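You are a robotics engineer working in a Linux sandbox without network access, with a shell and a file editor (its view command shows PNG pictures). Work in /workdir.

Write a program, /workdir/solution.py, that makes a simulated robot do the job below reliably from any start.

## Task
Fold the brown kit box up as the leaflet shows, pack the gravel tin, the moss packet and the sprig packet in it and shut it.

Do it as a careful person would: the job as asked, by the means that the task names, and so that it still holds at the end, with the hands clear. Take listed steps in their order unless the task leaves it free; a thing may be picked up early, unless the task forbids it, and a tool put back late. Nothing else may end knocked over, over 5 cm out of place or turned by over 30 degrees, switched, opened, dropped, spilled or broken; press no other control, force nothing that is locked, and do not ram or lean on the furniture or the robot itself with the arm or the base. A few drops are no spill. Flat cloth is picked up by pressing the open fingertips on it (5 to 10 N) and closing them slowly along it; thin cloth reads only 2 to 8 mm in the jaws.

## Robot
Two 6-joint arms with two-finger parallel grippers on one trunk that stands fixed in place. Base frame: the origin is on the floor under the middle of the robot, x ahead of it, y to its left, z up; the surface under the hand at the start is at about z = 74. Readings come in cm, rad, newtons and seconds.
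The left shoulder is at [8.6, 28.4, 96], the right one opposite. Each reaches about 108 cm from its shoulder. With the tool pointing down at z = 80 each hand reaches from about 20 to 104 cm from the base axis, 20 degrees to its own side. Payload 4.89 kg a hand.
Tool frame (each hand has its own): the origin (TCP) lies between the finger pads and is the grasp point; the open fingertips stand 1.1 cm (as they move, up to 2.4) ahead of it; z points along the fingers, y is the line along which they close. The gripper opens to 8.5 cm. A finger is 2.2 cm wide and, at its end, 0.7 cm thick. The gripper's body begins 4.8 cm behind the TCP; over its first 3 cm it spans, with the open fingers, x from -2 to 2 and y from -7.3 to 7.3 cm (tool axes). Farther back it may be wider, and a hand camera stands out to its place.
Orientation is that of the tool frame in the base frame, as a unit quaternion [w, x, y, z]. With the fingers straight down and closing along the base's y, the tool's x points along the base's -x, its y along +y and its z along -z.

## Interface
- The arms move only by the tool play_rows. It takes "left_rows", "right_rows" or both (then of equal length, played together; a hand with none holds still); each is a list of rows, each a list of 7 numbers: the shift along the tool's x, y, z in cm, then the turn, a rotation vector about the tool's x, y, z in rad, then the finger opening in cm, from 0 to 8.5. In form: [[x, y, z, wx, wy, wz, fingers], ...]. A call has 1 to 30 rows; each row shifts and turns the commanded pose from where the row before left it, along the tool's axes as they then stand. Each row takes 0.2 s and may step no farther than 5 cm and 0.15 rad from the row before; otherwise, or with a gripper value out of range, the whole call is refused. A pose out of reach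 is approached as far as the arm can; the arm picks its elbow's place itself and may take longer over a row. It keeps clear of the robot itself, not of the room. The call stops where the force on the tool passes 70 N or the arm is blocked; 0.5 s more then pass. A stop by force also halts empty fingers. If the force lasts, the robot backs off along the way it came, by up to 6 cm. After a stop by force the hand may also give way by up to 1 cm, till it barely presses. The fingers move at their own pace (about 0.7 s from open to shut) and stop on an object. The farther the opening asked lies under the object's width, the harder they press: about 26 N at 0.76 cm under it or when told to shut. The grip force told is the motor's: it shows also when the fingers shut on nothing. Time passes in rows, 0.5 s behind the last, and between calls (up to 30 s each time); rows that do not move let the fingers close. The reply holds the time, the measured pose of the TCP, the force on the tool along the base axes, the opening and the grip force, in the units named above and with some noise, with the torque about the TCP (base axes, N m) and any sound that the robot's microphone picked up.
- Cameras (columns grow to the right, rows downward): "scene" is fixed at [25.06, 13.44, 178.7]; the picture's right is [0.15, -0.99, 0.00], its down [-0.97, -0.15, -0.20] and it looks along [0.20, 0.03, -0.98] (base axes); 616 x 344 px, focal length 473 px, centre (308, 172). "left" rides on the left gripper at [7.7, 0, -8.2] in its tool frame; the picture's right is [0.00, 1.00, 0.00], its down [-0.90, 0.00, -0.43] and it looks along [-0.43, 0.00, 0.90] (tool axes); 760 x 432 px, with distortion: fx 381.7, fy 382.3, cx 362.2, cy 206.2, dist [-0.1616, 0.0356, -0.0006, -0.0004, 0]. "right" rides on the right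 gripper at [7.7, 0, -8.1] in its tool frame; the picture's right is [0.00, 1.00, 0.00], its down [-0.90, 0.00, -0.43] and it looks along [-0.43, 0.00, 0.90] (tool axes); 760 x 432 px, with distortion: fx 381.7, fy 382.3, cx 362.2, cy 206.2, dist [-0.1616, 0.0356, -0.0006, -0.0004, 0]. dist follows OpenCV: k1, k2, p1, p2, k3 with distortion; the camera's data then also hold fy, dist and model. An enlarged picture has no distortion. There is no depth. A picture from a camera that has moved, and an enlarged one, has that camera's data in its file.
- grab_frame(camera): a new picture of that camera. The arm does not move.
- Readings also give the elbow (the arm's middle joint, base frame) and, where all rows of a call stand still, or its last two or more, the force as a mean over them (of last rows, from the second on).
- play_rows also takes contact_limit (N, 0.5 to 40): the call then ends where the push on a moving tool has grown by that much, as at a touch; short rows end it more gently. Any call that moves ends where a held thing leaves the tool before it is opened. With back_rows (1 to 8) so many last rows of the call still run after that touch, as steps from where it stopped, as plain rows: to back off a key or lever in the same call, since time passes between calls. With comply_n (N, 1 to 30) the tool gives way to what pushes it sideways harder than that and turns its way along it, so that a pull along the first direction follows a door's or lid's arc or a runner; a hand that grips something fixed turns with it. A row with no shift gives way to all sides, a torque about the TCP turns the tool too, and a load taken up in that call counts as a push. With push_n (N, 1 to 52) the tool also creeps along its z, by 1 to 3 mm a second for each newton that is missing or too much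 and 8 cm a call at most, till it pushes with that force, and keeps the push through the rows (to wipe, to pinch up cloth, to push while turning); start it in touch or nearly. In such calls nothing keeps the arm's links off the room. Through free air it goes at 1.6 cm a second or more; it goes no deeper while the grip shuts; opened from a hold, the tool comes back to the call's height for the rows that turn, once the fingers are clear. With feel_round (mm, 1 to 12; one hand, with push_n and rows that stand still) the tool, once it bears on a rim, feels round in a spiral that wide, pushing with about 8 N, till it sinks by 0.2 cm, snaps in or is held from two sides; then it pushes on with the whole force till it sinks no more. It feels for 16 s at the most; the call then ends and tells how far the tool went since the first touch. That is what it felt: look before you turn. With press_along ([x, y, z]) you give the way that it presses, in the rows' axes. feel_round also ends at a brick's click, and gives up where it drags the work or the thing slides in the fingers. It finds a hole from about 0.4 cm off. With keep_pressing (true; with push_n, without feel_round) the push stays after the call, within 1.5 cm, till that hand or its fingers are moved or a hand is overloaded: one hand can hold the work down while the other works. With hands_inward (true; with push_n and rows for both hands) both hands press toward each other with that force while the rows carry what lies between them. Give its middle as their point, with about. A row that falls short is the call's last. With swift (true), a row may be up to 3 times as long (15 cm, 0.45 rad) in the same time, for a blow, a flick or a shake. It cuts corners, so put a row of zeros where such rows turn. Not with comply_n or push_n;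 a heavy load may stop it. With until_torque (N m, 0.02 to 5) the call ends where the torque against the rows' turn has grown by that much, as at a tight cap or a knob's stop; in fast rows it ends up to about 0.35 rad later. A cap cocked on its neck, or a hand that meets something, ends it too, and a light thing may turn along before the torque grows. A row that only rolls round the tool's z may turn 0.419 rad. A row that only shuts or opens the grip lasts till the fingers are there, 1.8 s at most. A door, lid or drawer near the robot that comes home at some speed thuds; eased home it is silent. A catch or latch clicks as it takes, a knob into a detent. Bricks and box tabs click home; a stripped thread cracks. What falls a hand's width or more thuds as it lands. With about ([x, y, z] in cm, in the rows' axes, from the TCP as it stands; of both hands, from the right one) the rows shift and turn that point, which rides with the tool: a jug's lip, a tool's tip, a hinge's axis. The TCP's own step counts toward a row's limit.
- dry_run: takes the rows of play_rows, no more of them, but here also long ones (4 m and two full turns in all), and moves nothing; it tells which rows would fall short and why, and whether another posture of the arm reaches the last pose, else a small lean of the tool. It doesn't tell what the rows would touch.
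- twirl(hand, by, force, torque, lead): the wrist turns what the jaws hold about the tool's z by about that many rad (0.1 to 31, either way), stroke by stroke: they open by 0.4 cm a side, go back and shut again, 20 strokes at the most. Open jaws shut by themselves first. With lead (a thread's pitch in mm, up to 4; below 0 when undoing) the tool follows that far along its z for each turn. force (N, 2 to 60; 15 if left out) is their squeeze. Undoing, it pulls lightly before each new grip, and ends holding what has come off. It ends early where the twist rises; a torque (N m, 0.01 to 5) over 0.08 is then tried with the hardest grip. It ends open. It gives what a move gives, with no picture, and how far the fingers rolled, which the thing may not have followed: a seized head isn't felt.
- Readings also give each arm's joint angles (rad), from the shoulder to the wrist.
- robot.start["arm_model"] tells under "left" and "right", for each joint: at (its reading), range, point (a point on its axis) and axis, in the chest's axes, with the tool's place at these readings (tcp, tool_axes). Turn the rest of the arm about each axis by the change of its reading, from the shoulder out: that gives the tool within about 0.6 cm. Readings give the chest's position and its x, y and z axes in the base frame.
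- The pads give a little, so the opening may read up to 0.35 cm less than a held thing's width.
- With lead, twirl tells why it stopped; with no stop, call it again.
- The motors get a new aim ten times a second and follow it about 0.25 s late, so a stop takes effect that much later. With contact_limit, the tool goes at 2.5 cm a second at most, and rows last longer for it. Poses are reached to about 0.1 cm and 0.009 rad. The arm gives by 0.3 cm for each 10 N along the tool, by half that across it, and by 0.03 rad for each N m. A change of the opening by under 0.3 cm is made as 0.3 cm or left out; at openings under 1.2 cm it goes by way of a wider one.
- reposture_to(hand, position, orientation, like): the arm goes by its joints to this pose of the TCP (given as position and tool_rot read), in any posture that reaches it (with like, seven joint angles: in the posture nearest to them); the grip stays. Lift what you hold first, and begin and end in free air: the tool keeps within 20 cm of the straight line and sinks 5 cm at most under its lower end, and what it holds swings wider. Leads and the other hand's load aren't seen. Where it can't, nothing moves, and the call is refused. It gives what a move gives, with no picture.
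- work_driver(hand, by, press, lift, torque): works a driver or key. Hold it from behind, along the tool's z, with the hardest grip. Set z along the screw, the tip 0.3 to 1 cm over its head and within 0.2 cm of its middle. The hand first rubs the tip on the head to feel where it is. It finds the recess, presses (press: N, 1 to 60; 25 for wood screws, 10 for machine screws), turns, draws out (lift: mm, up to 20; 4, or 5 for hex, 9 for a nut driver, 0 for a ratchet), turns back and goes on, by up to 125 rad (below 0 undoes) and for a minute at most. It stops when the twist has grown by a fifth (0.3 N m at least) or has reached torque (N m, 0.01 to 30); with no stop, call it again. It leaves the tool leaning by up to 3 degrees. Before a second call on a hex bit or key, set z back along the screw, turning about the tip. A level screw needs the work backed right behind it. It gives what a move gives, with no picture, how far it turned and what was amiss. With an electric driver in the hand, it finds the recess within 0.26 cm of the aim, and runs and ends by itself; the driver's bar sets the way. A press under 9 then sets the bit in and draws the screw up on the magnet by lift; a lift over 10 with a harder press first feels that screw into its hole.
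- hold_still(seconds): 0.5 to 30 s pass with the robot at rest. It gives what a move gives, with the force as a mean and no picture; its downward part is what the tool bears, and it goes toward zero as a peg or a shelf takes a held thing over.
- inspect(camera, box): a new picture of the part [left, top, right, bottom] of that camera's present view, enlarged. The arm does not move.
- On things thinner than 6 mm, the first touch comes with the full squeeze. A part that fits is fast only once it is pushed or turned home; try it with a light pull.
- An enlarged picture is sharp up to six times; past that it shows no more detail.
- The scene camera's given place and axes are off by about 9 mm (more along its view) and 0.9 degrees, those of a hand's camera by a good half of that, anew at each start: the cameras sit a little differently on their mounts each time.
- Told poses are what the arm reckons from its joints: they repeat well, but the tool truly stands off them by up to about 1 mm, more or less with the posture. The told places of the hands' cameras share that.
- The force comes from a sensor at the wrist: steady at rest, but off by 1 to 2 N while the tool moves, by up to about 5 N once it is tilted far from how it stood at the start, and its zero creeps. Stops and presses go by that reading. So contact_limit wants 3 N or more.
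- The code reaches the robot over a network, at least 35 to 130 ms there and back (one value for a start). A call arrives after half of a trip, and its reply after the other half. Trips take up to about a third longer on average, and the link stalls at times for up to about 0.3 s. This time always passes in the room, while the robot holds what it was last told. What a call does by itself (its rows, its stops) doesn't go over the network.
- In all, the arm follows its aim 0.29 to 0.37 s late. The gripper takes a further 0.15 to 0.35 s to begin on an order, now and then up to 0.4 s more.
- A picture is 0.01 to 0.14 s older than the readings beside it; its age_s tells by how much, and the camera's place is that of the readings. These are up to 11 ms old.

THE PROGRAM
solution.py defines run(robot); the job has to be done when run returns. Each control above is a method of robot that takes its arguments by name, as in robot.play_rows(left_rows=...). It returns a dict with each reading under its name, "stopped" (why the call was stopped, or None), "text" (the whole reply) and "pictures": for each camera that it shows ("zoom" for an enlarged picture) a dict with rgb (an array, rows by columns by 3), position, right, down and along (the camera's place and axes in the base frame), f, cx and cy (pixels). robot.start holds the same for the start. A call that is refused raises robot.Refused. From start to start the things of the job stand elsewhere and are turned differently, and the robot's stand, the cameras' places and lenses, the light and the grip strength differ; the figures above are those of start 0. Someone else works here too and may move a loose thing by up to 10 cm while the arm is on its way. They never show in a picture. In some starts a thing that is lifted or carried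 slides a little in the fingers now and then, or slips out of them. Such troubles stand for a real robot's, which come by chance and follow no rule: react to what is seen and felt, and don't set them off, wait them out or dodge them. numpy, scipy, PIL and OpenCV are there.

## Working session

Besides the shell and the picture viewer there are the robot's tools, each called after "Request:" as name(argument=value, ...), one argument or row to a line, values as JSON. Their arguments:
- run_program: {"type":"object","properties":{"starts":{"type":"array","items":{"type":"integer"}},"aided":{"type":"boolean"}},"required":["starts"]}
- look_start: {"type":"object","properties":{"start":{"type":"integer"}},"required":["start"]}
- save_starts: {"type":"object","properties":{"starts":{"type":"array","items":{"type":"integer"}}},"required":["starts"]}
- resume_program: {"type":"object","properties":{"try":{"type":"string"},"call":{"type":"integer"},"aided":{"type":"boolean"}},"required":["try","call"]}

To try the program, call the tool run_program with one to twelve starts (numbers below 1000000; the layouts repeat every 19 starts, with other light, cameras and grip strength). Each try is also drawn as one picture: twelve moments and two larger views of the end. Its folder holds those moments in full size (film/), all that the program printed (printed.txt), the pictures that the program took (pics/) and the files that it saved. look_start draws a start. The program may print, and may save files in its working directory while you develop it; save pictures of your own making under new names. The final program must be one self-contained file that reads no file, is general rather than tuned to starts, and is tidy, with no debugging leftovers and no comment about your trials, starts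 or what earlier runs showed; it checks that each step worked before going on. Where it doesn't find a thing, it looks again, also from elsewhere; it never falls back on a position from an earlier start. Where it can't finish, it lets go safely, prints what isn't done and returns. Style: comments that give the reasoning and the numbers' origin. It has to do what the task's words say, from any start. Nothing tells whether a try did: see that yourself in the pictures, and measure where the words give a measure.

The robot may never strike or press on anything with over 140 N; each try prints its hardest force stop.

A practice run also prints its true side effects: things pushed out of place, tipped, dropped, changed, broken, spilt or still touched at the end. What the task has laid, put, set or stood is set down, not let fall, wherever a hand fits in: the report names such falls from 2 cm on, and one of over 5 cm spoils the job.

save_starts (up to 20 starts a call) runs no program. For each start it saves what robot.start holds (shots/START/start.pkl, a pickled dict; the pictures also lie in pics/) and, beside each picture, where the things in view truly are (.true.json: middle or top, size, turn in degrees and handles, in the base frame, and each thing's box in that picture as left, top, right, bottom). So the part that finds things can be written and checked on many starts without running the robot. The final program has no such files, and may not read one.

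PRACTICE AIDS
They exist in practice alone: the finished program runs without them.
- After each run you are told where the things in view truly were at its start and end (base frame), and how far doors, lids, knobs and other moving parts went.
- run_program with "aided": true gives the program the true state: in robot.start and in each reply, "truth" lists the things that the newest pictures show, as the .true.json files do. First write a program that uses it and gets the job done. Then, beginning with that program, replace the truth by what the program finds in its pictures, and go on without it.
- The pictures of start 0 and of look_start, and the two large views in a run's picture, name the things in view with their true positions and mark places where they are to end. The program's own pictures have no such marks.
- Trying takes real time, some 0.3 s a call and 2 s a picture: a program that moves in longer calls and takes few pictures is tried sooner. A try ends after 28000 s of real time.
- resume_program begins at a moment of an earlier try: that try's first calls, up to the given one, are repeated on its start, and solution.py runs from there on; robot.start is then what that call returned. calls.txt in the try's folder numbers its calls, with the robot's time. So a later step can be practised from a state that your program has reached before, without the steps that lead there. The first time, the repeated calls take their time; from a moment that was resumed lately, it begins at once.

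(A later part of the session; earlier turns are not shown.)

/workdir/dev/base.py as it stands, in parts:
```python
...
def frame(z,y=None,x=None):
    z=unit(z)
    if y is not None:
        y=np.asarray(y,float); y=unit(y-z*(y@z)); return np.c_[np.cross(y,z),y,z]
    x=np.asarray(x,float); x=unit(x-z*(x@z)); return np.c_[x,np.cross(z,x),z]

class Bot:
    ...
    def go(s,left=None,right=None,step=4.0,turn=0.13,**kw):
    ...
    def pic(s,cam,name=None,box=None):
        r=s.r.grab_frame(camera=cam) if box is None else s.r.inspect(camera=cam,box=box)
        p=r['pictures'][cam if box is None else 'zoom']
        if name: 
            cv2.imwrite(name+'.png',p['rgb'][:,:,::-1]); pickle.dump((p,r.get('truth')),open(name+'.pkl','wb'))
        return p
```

Request:
run_program(
  starts=[0],
  aided=true,
)

```text
start 0: the program ran to its end; ended at 5 s after 10 calls; force stops 0; side effects: none; picture: runs/002_start0/film.png
truly, at the start (base frame, cm): brown kit box middle [42.5, 22.5, 74.1], turned -8.0 degrees; gravel tin middle [48.6, -15.0, 75.0], turned -128.0 degrees; brown kit box inside top [42.5, 22.7, 74.3], turned -8.0 degrees; moss packet middle [36.6, -18.9, 75.0], turned 28.0 degrees; sprig packet middle [67.0, -2.5, 75.0], turned -123.0 degrees; leaflet middle [77.9, 28.3, 87.3], turned -91.0 degrees; brown kit box right lid wing middle [56.8, 45.1, 74.1], turned to 0.0 degrees (shut 90.0, open 0.0); brown kit box right back ear middle [56.0, 32.9, 74.1], turned to 0.0 degrees (shut 90.0, open 0.0); brown kit box lid middle [46.0, 46.4, 74.1], turned to 0.0 degrees (shut 90.0, open 0.0); brown kit box back wall middle [44.3, 34.7, 74.1], turned to -0.0 degrees (shut 90.0, open 0.0); brown kit box right side middle [54.2,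 20.8, 74.1], turned to 0.0 degrees (shut 90.0, open 0.0); brown kit box lid flap middle [47.7, 57.6, 74.1], turned to 0.0 degrees (shut 90.0, open 0.0); brown kit box right front ear middle [52.4, 8.6, 74.1], turned to -0.0 degrees (shut 90.0, open 0.0); brown kit box left lid wing middle [35.4, 48.3, 74.1], turned to 0.0 degrees (shut 90.0, open 0.0); brown kit box left back ear middle [32.6, 36.4, 74.1], turned to 0.0 degrees (shut 90.0, open 0.0); brown kit box inner wall middle [39.8, 4.4, 74.1], turned to -0.0 degrees (shut 90.0, open 0.0)
truly, at the end (base frame, cm): brown kit box middle [42.5, 22.5, 74.1], turned -8.0 degrees; gravel tin middle [48.6, -15.0, 75.0], turned -128.0 degrees; brown kit box inside top [42.5, 22.7, 74.3], turned -8.0 degrees; moss packet middle [36.6, -18.9, 75.0], turned 28.0 degrees; sprig packet middle [67.0, -2.5, 75.0], turned -123.0 degrees; brown kit box left side middle [30.8, 24.2, 74.1], turned to 0.0 degrees (shut 90.0, open 0.0); brown kit box left front ear middle [29.0, 12.1, 74.1], turned to -0.0 degrees (shut 90.0, open 0.0); brown kit box front wall middle [40.7, 10.3, 74.1], turned to -0.0 degrees (shut 90.0, open 0.0); brown kit box left back ear middle [32.6, 36.4, 74.1], turned to 0.0 degrees (shut 90.0, open 0.0); brown kit box back wall middle [44.3, 34.7, 74.1], turned to -0.0 degrees (shut 90.0, open 0.0); brown kit box wall top middle [40.2, 7.4, 74.1], turned to -0.0 degrees (shut 90.0, open 0.0); brown kit box inner wall middle [39.8, 4.4, 74.1], turned to -0.0 degrees (shut 90.0, open 0.0); brown kit box right front ear middle [52.4, 8.6, 74.1], turned to -0.0 degrees (shut 90.0, open 0.0); brown kit box right side middle [54.2, 20.8, 74.1], turned to 0.0 degrees (shut 90.0, open 0.0); brown kit box right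 back ear middle [56.0, 32.9, 74.1], turned to 0.0 degrees (shut 90.0, open 0.0); brown kit box left lid wing middle [35.4, 48.3, 74.1], turned to 0.0 degrees (shut 90.0, open 0.0)
truly, parts that move: brown kit box right lid wing turns from 90 (shut) to 0 (open) degrees: 0 at the start, 0 to 0 on the way, 0 at the end; brown kit box right back ear turns from 90 (shut) to 0 (open) degrees: 0 at the start, 0 to 0 on the way, 0 at the end; brown kit box lid turns from 90 (shut) to 0 (open) degrees: 0 at the start, 0 to 0 on the way, 0 at the end; brown kit box back wall turns from 90 (shut) to 0 (open) degrees: -0 at the start, -0 to -0 on the way, -0 at the end; brown kit box right side turns from 90 (shut) to 0 (open) degrees: 0 at the start, 0 to 0 on the way, 0 at the end; brown kit box lid flap turns from 90 (shut) to 0 (open) degrees: 0 at the start, 0 to 0 on the way, 0 at the end; brown kit box right front ear turns from 90 (shut) to 0 (open) degrees: -0 at the start, -0 to -0 on the way, -0 at the end; brown kit box left lid wing turns from 90 (shut) to 0 (open) degrees: 0 at the start, 0 to 0 on the way, 0 at the end
dict_keys(['stopped', 'text', 'time_s', 'left_position', 'left_tool_rot', 'left_wrist_force', 'left_moment', 'left_grip_width', 'left_finger_force', 'left_joint angles', 'left_elbow', 'right_position', 'right_tool_rot', 'right_wrist_force', 'right_moment', 'right_grip_width', 'right_finger_force', 'right_joint angles', 'right_elbow', 'chest position', 'chest axes', 'truth', 'pictures', 'arm_model'])
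time_s: 1.5
left_position: [49.98, 27.98, 100.03]
left_tool_rot: [0.21, -0.002, 0.978, 0.003]
left_wrist_force: [0.5, 0.4, 0.7]
left_moment: [-0.01, 0.16, -0.05]
left_grip_width: 8.51
left_finger_force: 0.1
left_joint angles: [0.023, -0.206, 0.0, 2.3, 2.517, 1.587, 0.023]
left_elbow: [-2.7, 41.5, 137.61]
right_position: [63.97, -12.85, 100.12]
right_tool_rot: [-0.001, -0.001, 1.0, 0.0]
right_wrist_force: [-0.4, 0.2, -0.4]
right_moment: [0.0, -0.06, -0.02]
right_grip_width: 8.51
right_finger_force: 0.1
right_joint angles: [0.258, 0.384, 0.0, 1.473, 1.855, 1.569, 0.257]
right_elbow: [21.2, -37.29, 135.38]
left joints allow a turn about the tool's z of: [2.967, -2.967]
chest position: [0.0, 0.01, 95.99]
chest axes: [[1.0, 0.0001, 0.0], [-0.0001, 1.0, 0.0], [0.0, 0.0, 1.0]]
dict_keys(['stopped', 'text', 'time_s', 'left_position', 'left_tool_rot', 'left_wrist_force', 'left_moment', 'left_grip_width', 'left_finger_force', 'left_joint angles', 'left_elbow', 'right_position', 'right_tool_rot', 'right_wrist_force', 'right_moment', 'right_grip_width', 'right_finger_force', 'right_joint angles', 'right_elbow', "left joints allow a turn about the tool's z of", 'chest position', 'chest axes', 'truth', 'pictures']) dict_keys([])
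time_s: 4.8
left_position: [35.98, 22.02, 105.01]
left_tool_rot: [-0.144, 0.001, 0.99, 0.0]
left_wrist_force: [-0.3, 0.7, 0.1]
left_moment: [-0.08, -0.06, 0.07]
left_grip_width: 8.51
left_finger_force: 0.1
left_joint angles: [0.171, -0.201, 0.0, 1.941, 1.454, 1.524, 0.164]
left_elbow: [-2.39, 42.82, 137.7]
right_position: [63.96, -12.86, 100.14]
right_tool_rot: [-0.001, 0.0, 1.0, 0.0]
right_wrist_force: [-0.4, 0.1, 0.3]
right_moment: [0.01, -0.08, -0.02]
right_grip_width: 8.51
right_finger_force: 0.0
right_joint angles: [0.257, 0.384, 0.0, 1.473, 1.855, 1.569, 0.257]
right_elbow: [21.2, -37.29, 135.38]
left joints allow a turn about the tool's z of: [3.142, -2.793]
chest position: [0.01, 0.01, 95.99]
chest axes: [[1.0, 0.0, 0.0001], [0.0, 1.0, 0.0], [-0.0001, 0.0, 1.0]]
```

```bash
cd /workdir; ls -R runs/002_start0; cat runs/002_start0/calls.txt
```

```text
runs/002_start0:
blank0.pkl
blank0.png
blank1.pkl
blank1.png
calls.txt
film
film.png
leaf.pkl
leaf.png
leaf0.pkl
leaf0.png
leaf1.pkl
leaf1.png
leaf2.pkl
leaf2.png
leaf3.pkl
leaf3.png
pics
printed.txt
solution.py

runs/002_start0/film:
00_0s.png
01_0s.png
02_0s.png
03_0s.png
04_0s.png
05_0s.png
06_5s.png
07_5s.png
08_5s.png
09_5s.png
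10_5s.png
11_5s.png

runs/002_start0/pics:
000_left.json
000_left.png
000_right.json
000_right.png
000_scene.json
000_scene.png
002_left.json
002_left.png
003_zoom.json
003_zoom.png
004_zoom.json
004_zoom.png
005_zoom.json
005_zoom.png
006_zoom.json
006_zoom.png
008_left.json
008_left.png
010_left.json
010_left.png
1 1.5 s play_rows
2 1.5 s grab_frame
3 1.6 s inspect
4 1.7 s inspect
5 1.7 s inspect
6 1.8 s inspect
7 3.4 s play_rows
8 3.5 s grab_frame
9 4.8 s play_rows
10 4.8 s grab_frame
```

View /workdir/runs/002_start0/film.png

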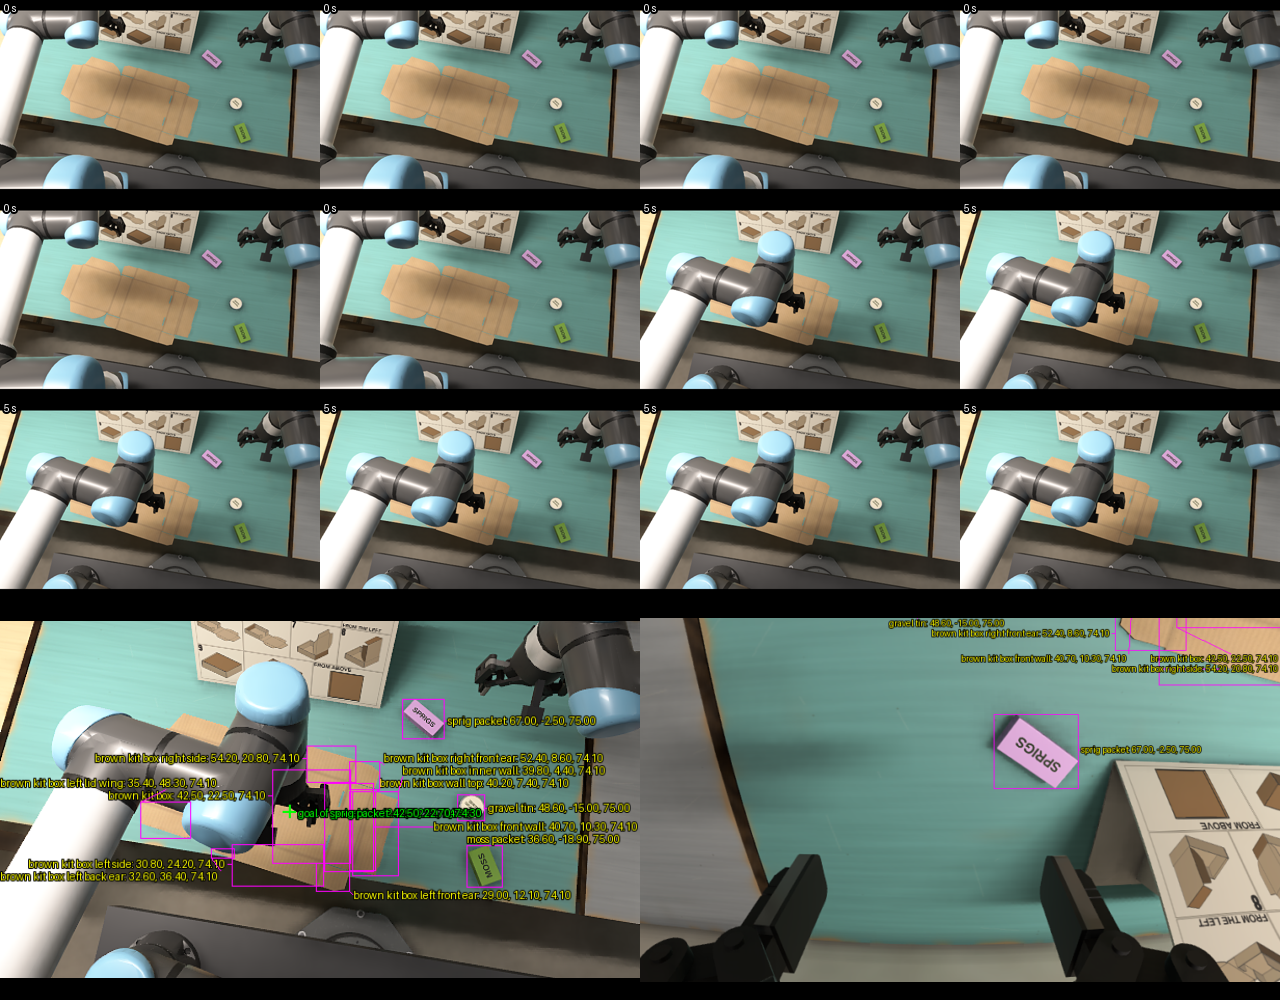

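```bash
cd /workdir/runs/002_start0; python3 - <<'E'
from PIL import Image
a=Image.open('leaf.png').rotate(180); a=a.resize((1520,864),Image.LANCZOS); a.save('/workdir/pics/leaf.png')
ims=[Image.open(f'leaf{i}.png').rotate(180) for i in (3,2,1,0)]
print([i.size for i in ims])
w,h=ims[0].size
W=Image.new('RGB',(2*w,2*h))
for k,i in enumerate(ims): W.paste(i,((k%2)*w,(k//2)*h))
W.save('/workdir/pics/leafz.png')
W=Image.new('RGB',(760,864))
W.paste(Image.open('blank0.png'),(0,0));W.paste(Image.open('blank1.png'),(0,432)); W.resize((1330,1512),Image.LANCZOS).save('/workdir/pics/blank.png')
E
```

```text
[(760, 434), (760, 434), (760, 434), (760, 434)]
```

View /workdir/pics/leaf.png

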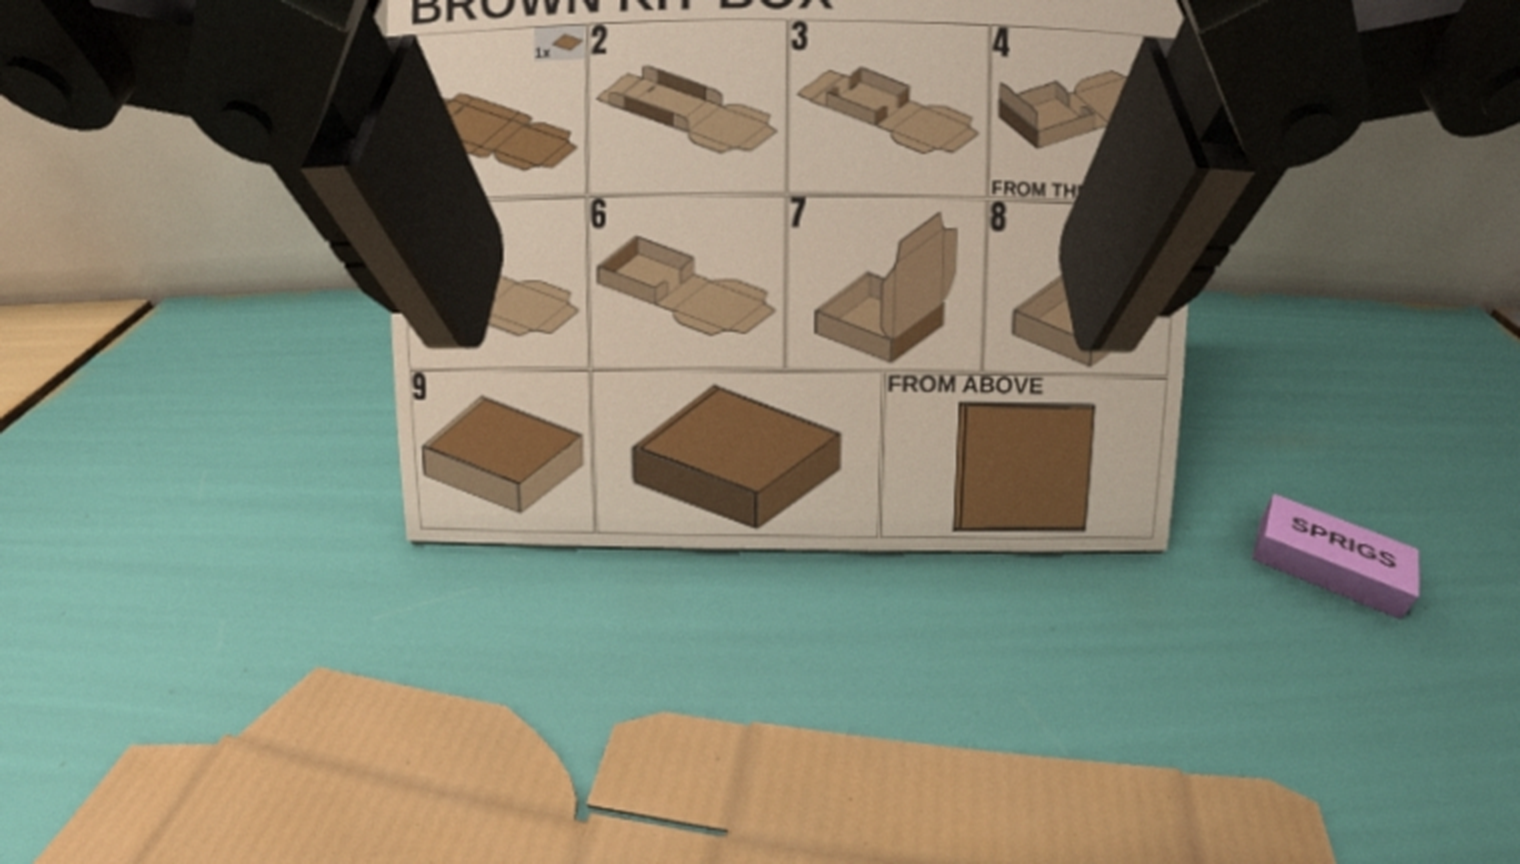

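View /workdir/pics/leafz.png

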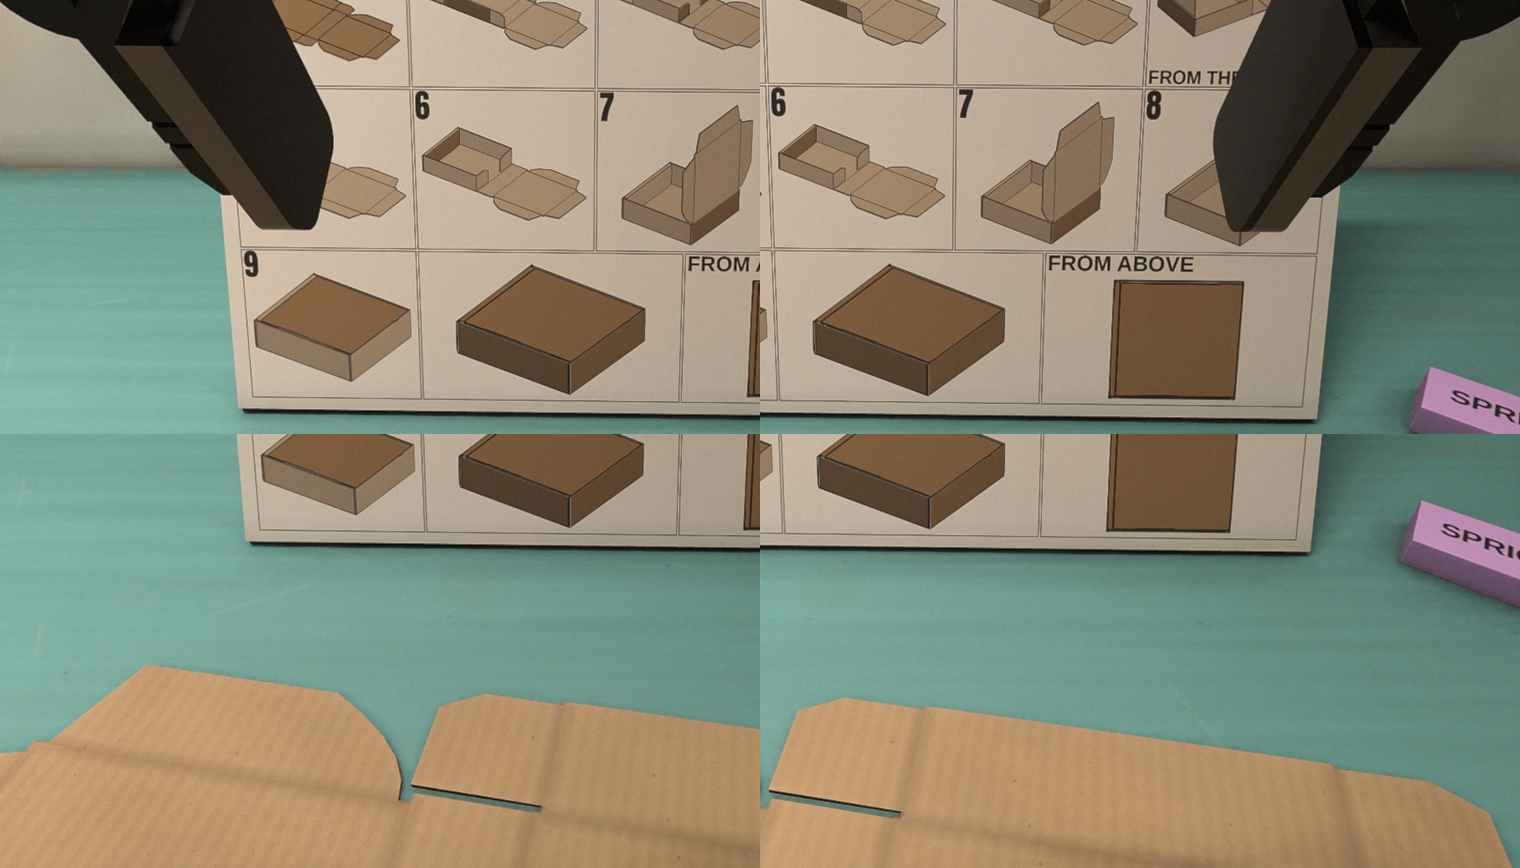

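View /workdir/pics/blank.png

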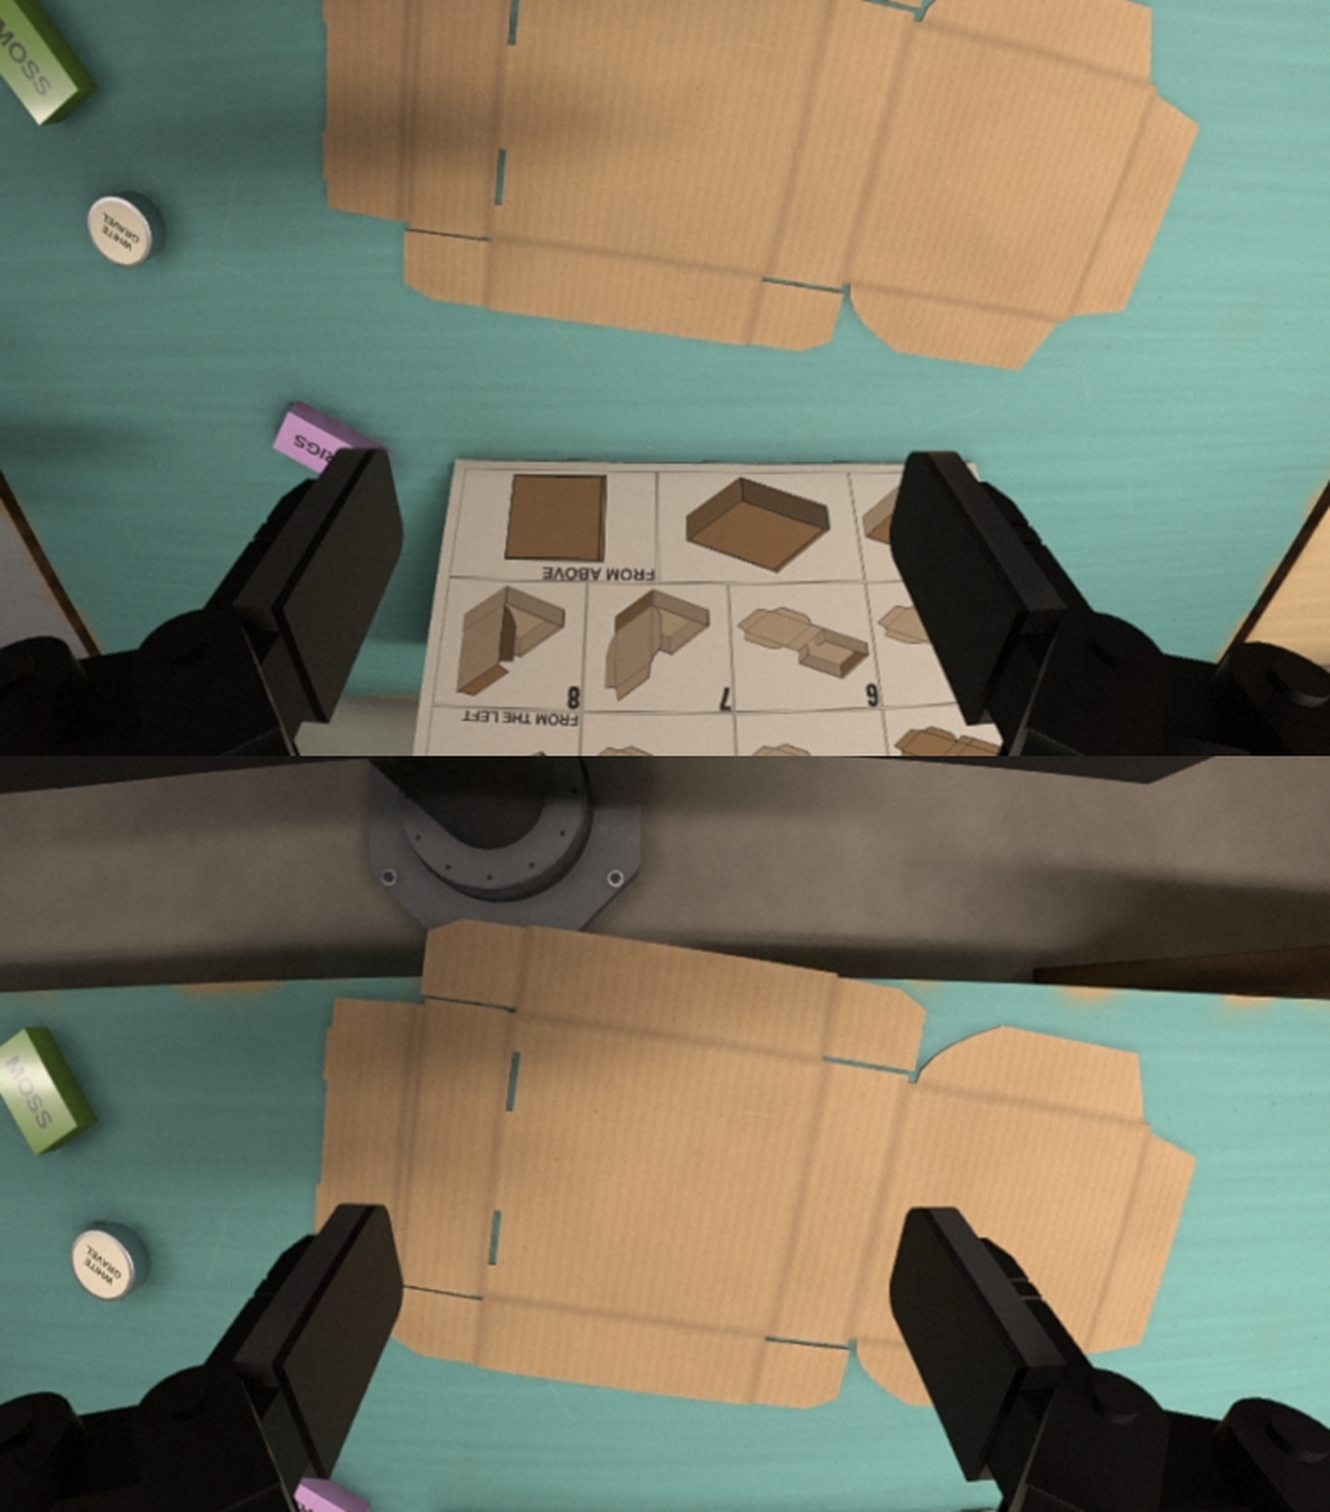

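```bash
cd /workdir; cat > dev/t1.py <<'E'
def run(robot):
    b=Bot(robot)
    Rl=frame([0.9,0,-0.45],y=[0,1,0])
    r=b.go(left=[([50,28,104],frame([0,0,-1],y=[0,1,0])),([54,28,112],Rl)])
    b.pic('left','leaf')
    for i,bx in enumerate([[180,0,370,110],[350,0,540,110],[180,90,370,200],[350,90,540,200]]):
        b.pic('left',f'leaf{i}',bx)
    # top-down camera
    Rd=frame([0.43,0,-0.9],y=[0,1,0])
    for i,y in enumerate([10,28,48]):
        r=b.go(left=[([52,y,102],Rd)])
        b.pic('left',f'blank{i}')
        b.pic('left',f'blankz{i}',[150,0,580,244])
    print(r['text'])
E
cat dev/base.py dev/t1.py > solution.py
```

```text
(no output)
```

Request:
run_program(
  starts=[0],
  aided=true,
)

```text
start 0: the program ran to its end; ended at 9 s after 15 calls; force stops 0; side effects: none; picture: runs/003_start0/film.png
truly, at the start (base frame, cm): brown kit box middle [42.5, 22.5, 74.1], turned -8.0 degrees; gravel tin middle [48.6, -15.0, 75.0], turned -128.0 degrees; brown kit box inside top [42.5, 22.7, 74.3], turned -8.0 degrees; moss packet middle [36.6, -18.9, 75.0], turned 28.0 degrees; sprig packet middle [67.0, -2.5, 75.0], turned -123.0 degrees; leaflet middle [77.9, 28.3, 87.3], turned -91.0 degrees; brown kit box right lid wing middle [56.8, 45.1, 74.1], turned to 0.0 degrees (shut 90.0, open 0.0); brown kit box right back ear middle [56.0, 32.9, 74.1], turned to 0.0 degrees (shut 90.0, open 0.0); brown kit box lid middle [46.0, 46.4, 74.1], turned to 0.0 degrees (shut 90.0, open 0.0); brown kit box back wall middle [44.3, 34.7, 74.1], turned to -0.0 degrees (shut 90.0, open 0.0); brown kit box right side middle [54.2, 20.8, 74.1], turned to 0.0 degrees (shut 90.0, open 0.0); brown kit box lid flap middle [47.7, 57.6, 74.1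], turned to 0.0 degrees (shut 90.0, open 0.0); brown kit box right front ear middle [52.4, 8.6, 74.1], turned to -0.0 degrees (shut 90.0, open 0.0); brown kit box left lid wing middle [35.4, 48.3, 74.1], turned to 0.0 degrees (shut 90.0, open 0.0); brown kit box left back ear middle [32.6, 36.4, 74.1], turned to 0.0 degrees (shut 90.0, open 0.0); brown kit box inner wall middle [39.8, 4.4, 74.1], turned to -0.0 degrees (shut 90.0, open 0.0)
truly, at the end (base frame, cm): brown kit box middle [42.5, 22.5, 74.1], turned -8.0 degrees; gravel tin middle [48.6, -15.0, 75.0], turned -128.0 degrees; brown kit box inside top [42.5, 22.7, 74.3], turned -8.0 degrees; moss packet middle [36.6, -18.9, 75.0], turned 28.0 degrees; sprig packet middle [67.0, -2.5, 75.0], turned -123.0 degrees; brown kit box right lid wing middle [56.8, 45.1, 74.1], turned to 0.0 degrees (shut 90.0, open 0.0); brown kit box lid middle [46.0, 46.4, 74.1], turned to 0.0 degrees (shut 90.0, open 0.0); brown kit box lid flap middle [47.7, 57.6, 74.1], turned to 0.0 degrees (shut 90.0, open 0.0); brown kit box back wall middle [44.3, 34.7, 74.1], turned to -0.0 degrees (shut 90.0, open 0.0); brown kit box right back ear middle [56.0, 32.9, 74.1], turned to 0.0 degrees (shut 90.0, open 0.0); brown kit box left lid wing middle [35.4, 48.3, 74.1], turned to 0.0 degrees (shut 90.0, open 0.0); brown kit box right front ear middle [52.4, 8.6, 74.1], turned to -0.0 degrees (shut 90.0, open 0.0); brown kit box left back ear middle [32.6, 36.4, 74.1], turned to 0.0 degrees (shut 90.0, open 0.0); leaflet middle [77.9, 28.3, 87.3], turned -91.0 degrees; brown kit box right side middle [54.2, 20.8, 74.1], turned to 0.0 degrees (shut 90.0, open 0.0); brown kit box inner wall middle [39.8, 4.4, 74.1], turned to -0.0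 degrees (shut 90.0, open 0.0)
truly, parts that move: brown kit box right lid wing turns from 90 (shut) to 0 (open) degrees: 0 at the start, 0 to 0 on the way, 0 at the end; brown kit box right back ear turns from 90 (shut) to 0 (open) degrees: 0 at the start, 0 to 0 on the way, 0 at the end; brown kit box lid turns from 90 (shut) to 0 (open) degrees: 0 at the start, 0 to 0 on the way, 0 at the end; brown kit box back wall turns from 90 (shut) to 0 (open) degrees: -0 at the start, -0 to -0 on the way, -0 at the end; brown kit box right side turns from 90 (shut) to 0 (open) degrees: 0 at the start, 0 to 0 on the way, 0 at the end; brown kit box lid flap turns from 90 (shut) to 0 (open) degrees: 0 at the start, 0 to 0 on the way, 0 at the end; brown kit box right front ear turns from 90 (shut) to 0 (open) degrees: -0 at the start, -0 to -0 on the way, -0 at the end; brown kit box left lid wing turns from 90 (shut) to 0 (open) degrees: 0 at the start, 0 to 0 on the way, 0 at the end
time_s: 9.2
left_position: [51.94, 48.03, 102.12]
left_tool_rot: [0.222, -0.001, 0.975, -0.001]
left_wrist_force: [0.3, 0.3, 1.1]
left_moment: [0.0, 0.16, -0.05]
left_grip_width: 8.51
left_finger_force: 0.1
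left_joint angles: [-0.55, -0.269, 0.0, 2.283, 2.402, 1.342, -0.503]
left_elbow: [-3.19, 35.49, 137.01]
right_position: [63.97, -12.87, 100.14]
right_tool_rot: [-0.001, 0.0, 1.0, 0.001]
right_wrist_force: [0.0, 0.1, -0.1]
right_moment: [0.0, -0.01, -0.01]
right_grip_width: 8.51
right_finger_force: 0.1
right_joint angles: [0.257, 0.384, 0.0, 1.473, 1.857, 1.569, 0.257]
right_elbow: [21.2, -37.29, 135.38]
left joints allow a turn about the tool's z of: [2.443, -3.491]
chest position: [0.01, 0.01, 95.99]
chest axes: [[1.0, 0.0, 0.0], [0.0, 1.0, 0.0], [0.0, 0.0, 1.0]]
```

```bash
cd /workdir/runs/; d=$(ls -d */ | tail -1); cd $d; python3 - <<'E'
from PIL import Image
ims=[Image.open(f'leaf{i}.png').rotate(180) for i in (3,2,1,0)]
w,h=ims[0].size
W=Image.new('RGB',(2*w,2*h+432))
for k,i in enumerate(ims): W.paste(i,((k%2)*w,(k//2)*h))
W.paste(Image.open('leaf.png').rotate(180),(0,2*h))
W.save('/workdir/pics/leafz.png')
W=Image.new('RGB',(1520,434*3))
for i in range(3):
    W.paste(Image.open(f'blank{i}.png'),(0,434*i));W.paste(Image.open(f'blankz{i}.png'),(760,434*i))
W.save('/workdir/pics/blank.png')
E
```

```text
(no output)
```

View /workdir/pics/leafz.png

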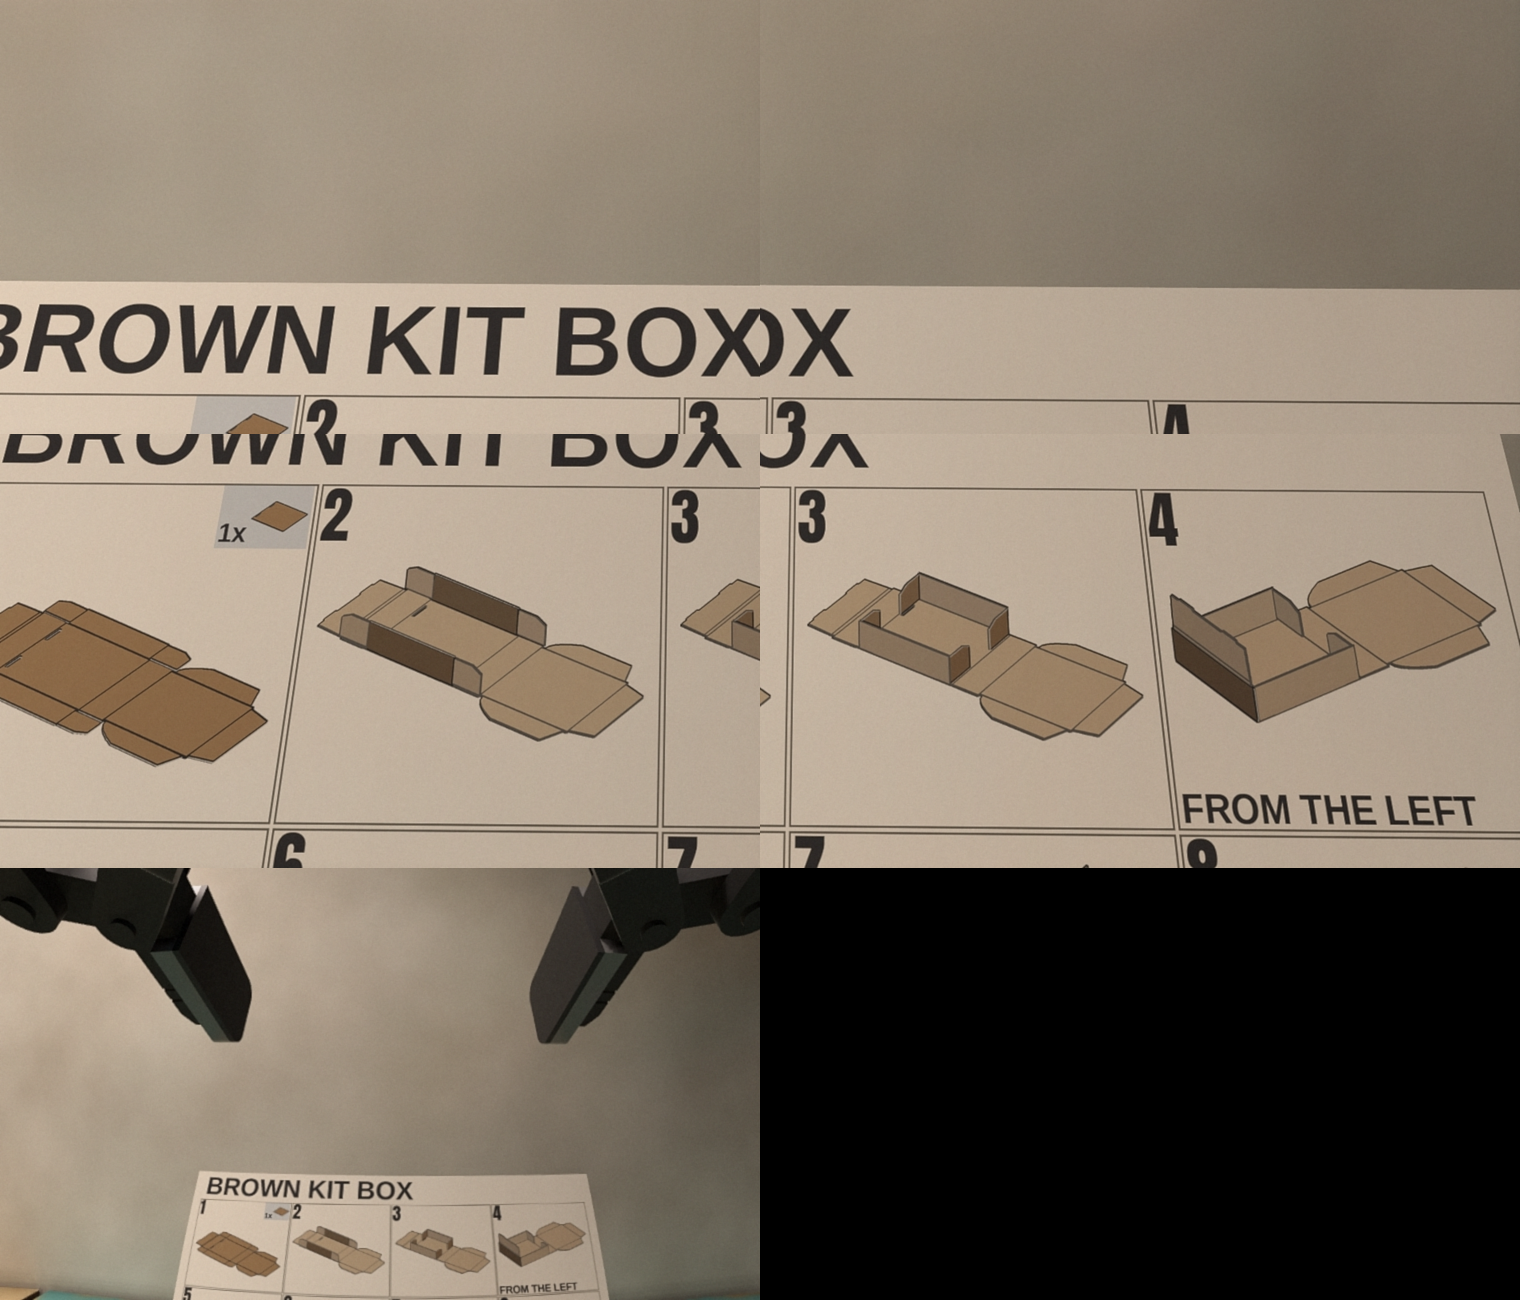

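View /workdir/pics/blank.png

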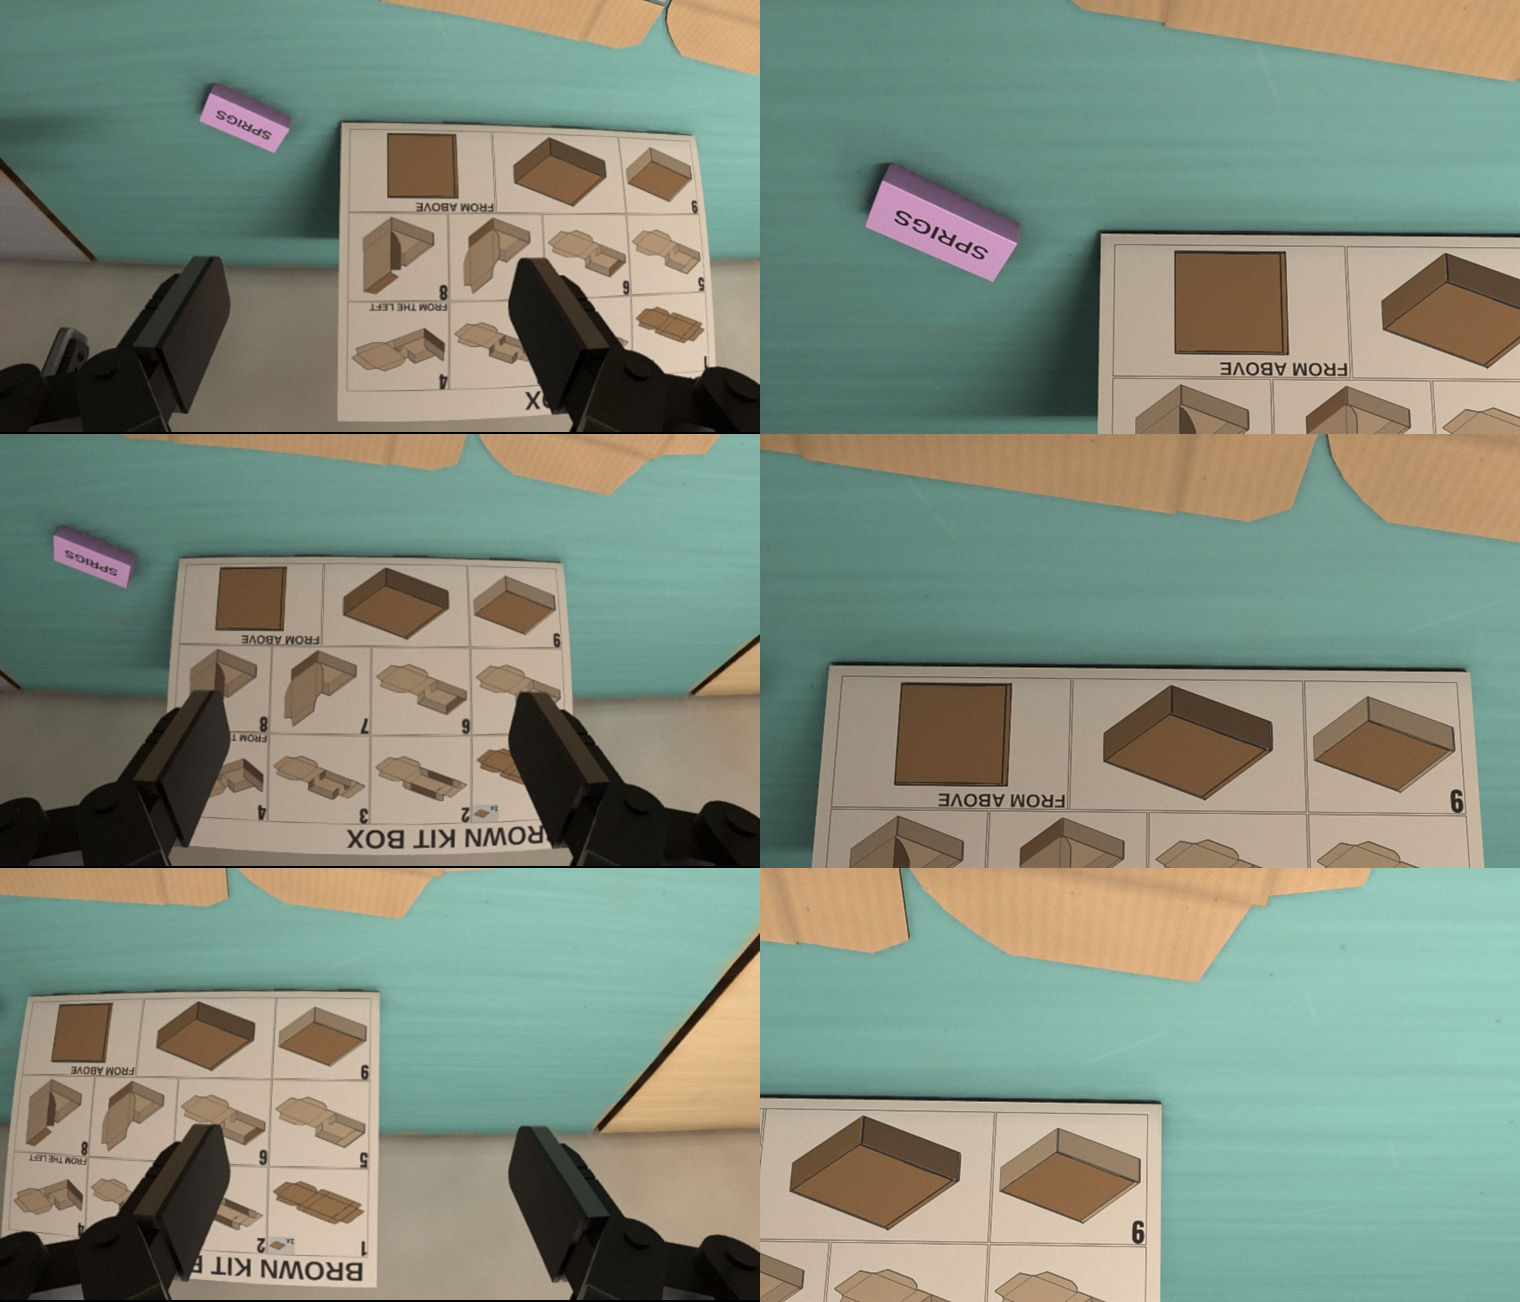

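```bash
cd /workdir; cat > dev/t1.py <<'E'
def run(robot):
    b=Bot(robot)
    Rd=frame([-0.43,0,-0.9],y=[0,1,0])
    for i,(x,y) in enumerate([(44,8),(46,28),(49,48),(50,10),(53,30),(55,48)]):
        r=b.go(left=[([x,y,92],Rd)])
        b.pic('left',f'blank{i}')
    # gripper views: right looks at left
    b.go(left=([50,25,100],frame([0,0,-1],y=[1,0,0]),8.5),right=([50,-10,105],frame([0,0.9,-0.43],y=[-1,0,0])))
    b.pic('right','g0')
    b.go(left=([50,25,100],frame([0,0,-1],y=[1,0,0]),0))
    robot.hold_still(seconds=1)
    b.pic('right','g1')
    b.pic('right','g1z',[270,100,460,260])
    b.pic('left','g1l')
    b.go(left=([50,25,100],frame([0,0,-1],y=[0,1,0]),0))
    b.pic('right','g2')
    b.pic('right','g2z',[270,100,460,260])
    print(b.last['text'])
E
cat dev/base.py dev/t1.py > solution.py
```

```text
(no output)
```

Request:
run_program(
  starts=[0],
  aided=true,
)

```text
start 0: the program ran to its end; ended at 25 s after 22 calls; force stops 0; side effects: none; picture: runs/004_start0/film.png
truly, at the start (base frame, cm): brown kit box middle [42.5, 22.5, 74.1], turned -8.0 degrees; gravel tin middle [48.6, -15.0, 75.0], turned -128.0 degrees; brown kit box inside top [42.5, 22.7, 74.3], turned -8.0 degrees; moss packet middle [36.6, -18.9, 75.0], turned 28.0 degrees; sprig packet middle [67.0, -2.5, 75.0], turned -123.0 degrees; leaflet middle [77.9, 28.3, 87.3], turned -91.0 degrees; brown kit box right lid wing middle [56.8, 45.1, 74.1], turned to 0.0 degrees (shut 90.0, open 0.0); brown kit box right back ear middle [56.0, 32.9, 74.1], turned to 0.0 degrees (shut 90.0, open 0.0); brown kit box lid middle [46.0, 46.4, 74.1], turned to 0.0 degrees (shut 90.0, open 0.0); brown kit box back wall middle [44.3, 34.7, 74.1], turned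 to -0.0 degrees (shut 90.0, open 0.0); brown kit box right side middle [54.2, 20.8, 74.1], turned to 0.0 degrees (shut 90.0, open 0.0); brown kit box lid flap middle [47.7, 57.6, 74.1], turned to 0.0 degrees (shut 90.0, open 0.0); brown kit box right front ear middle [52.4, 8.6, 74.1], turned to -0.0 degrees (shut 90.0, open 0.0); brown kit box left lid wing middle [35.4, 48.3, 74.1], turned to 0.0 degrees (shut 90.0, open 0.0); brown kit box left back ear middle [32.6, 36.4, 74.1], turned to 0.0 degrees (shut 90.0, open 0.0); brown kit box inner wall middle [39.8, 4.4, 74.1], turned to -0.0 degrees (shut 90.0, open 0.0)
truly, at the end (base frame, cm): brown kit box middle [42.5, 22.5, 74.1], turned -8.0 degrees; gravel tin middle [48.6, -15.0, 75.0], turned -128.0 degrees; brown kit box inside top [42.5, 22.7, 74.3], turned -8.0 degrees; moss packet middle [36.6, -18.9, 75.0], turned 28.0 degrees; sprig packet middle [67.0, -2.5, 75.0], turned -123.0 degrees; brown kit box right side middle [54.2, 20.8, 74.1], turned to 0.0 degrees (shut 90.0, open 0.0); brown kit box right back ear middle [56.0, 32.9, 74.1], turned to 0.0 degrees (shut 90.0, open 0.0); brown kit box back wall middle [44.3, 34.7, 74.1], turned to -0.0 degrees (shut 90.0, open 0.0); brown kit box right front ear middle [52.4, 8.6, 74.1], turned to -0.0 degrees (shut 90.0, open 0.0); brown kit box front wall middle [40.7, 10.3, 74.1], turned to -0.0 degrees (shut 90.0, open 0.0); brown kit box left side middle [30.8, 24.2, 74.1], turned to 0.0 degrees (shut 90.0, open 0.0); leaflet middle [77.9, 28.3, 87.3], turned -91.0 degrees; brown kit box wall top middle [40.2, 7.4, 74.1], turned to -0.0 degrees (shut 90.0, open 0.0); brown kit box left back ear middle [32.6, 36.4, 74.1], turned to 0.0 degrees (shut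 90.0, open 0.0); brown kit box right lid wing middle [56.8, 45.1, 74.1], turned to 0.0 degrees (shut 90.0, open 0.0); brown kit box lid middle [46.0, 46.4, 74.1], turned to 0.0 degrees (shut 90.0, open 0.0)
truly, parts that move: brown kit box right lid wing turns from 90 (shut) to 0 (open) degrees: 0 at the start, 0 to 0 on the way, 0 at the end; brown kit box right back ear turns from 90 (shut) to 0 (open) degrees: 0 at the start, 0 to 0 on the way, 0 at the end; brown kit box lid turns from 90 (shut) to 0 (open) degrees: 0 at the start, 0 to 0 on the way, 0 at the end; brown kit box back wall turns from 90 (shut) to 0 (open) degrees: -0 at the start, -0 to -0 on the way, -0 at the end; brown kit box right side turns from 90 (shut) to 0 (open) degrees: 0 at the start, 0 to 0 on the way, 0 at the end; brown kit box lid flap turns from 90 (shut) to 0 (open) degrees: 0 at the start, 0 to 0 on the way, 0 at the end; brown kit box right front ear turns from 90 (shut) to 0 (open) degrees: -0 at the start, -0 to -0 on the way, -0 at the end; brown kit box left lid wing turns from 90 (shut) to 0 (open) degrees: 0 at the start, 0 to 0 on the way, 0 at the end
time_s: 25.2
left_position: [49.98, 25.01, 100.05]
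left_tool_rot: [0.001, 0.001, 1.0, 0.001]
left_wrist_force: [0.5, 0.2, 0.4]
left_moment: [-0.03, 0.09, -0.01]
left_grip_width: 0.0
left_finger_force: 19.5
left_joint angles: [0.082, -0.031, 0.0, 1.974, 1.944, 1.573, 0.08]
left_elbow: [4.6, 41.4, 138.51]
right_position: [50.01, -9.98, 105.03]
right_tool_rot: [0.38, -0.597, 0.598, 0.377]
right_wrist_force: [2.3, -1.4, -0.7]
right_moment: [0.22, 0.12, 0.28]
right_grip_width: 8.51
right_finger_force: 0.1
right_joint angles: [-0.075, 0.01, 0.0, 2.145, 2.007, 0.447, -1.738]
right_elbow: [6.49, -41.28, 138.5]
left joints allow a turn about the tool's z of: [3.142, -2.967]
chest position: [0.01, 0.01, 95.99]
chest axes: [[1.0, 0.0, 0.0], [0.0, 1.0, 0.0], [0.0, 0.0, 1.0]]
```

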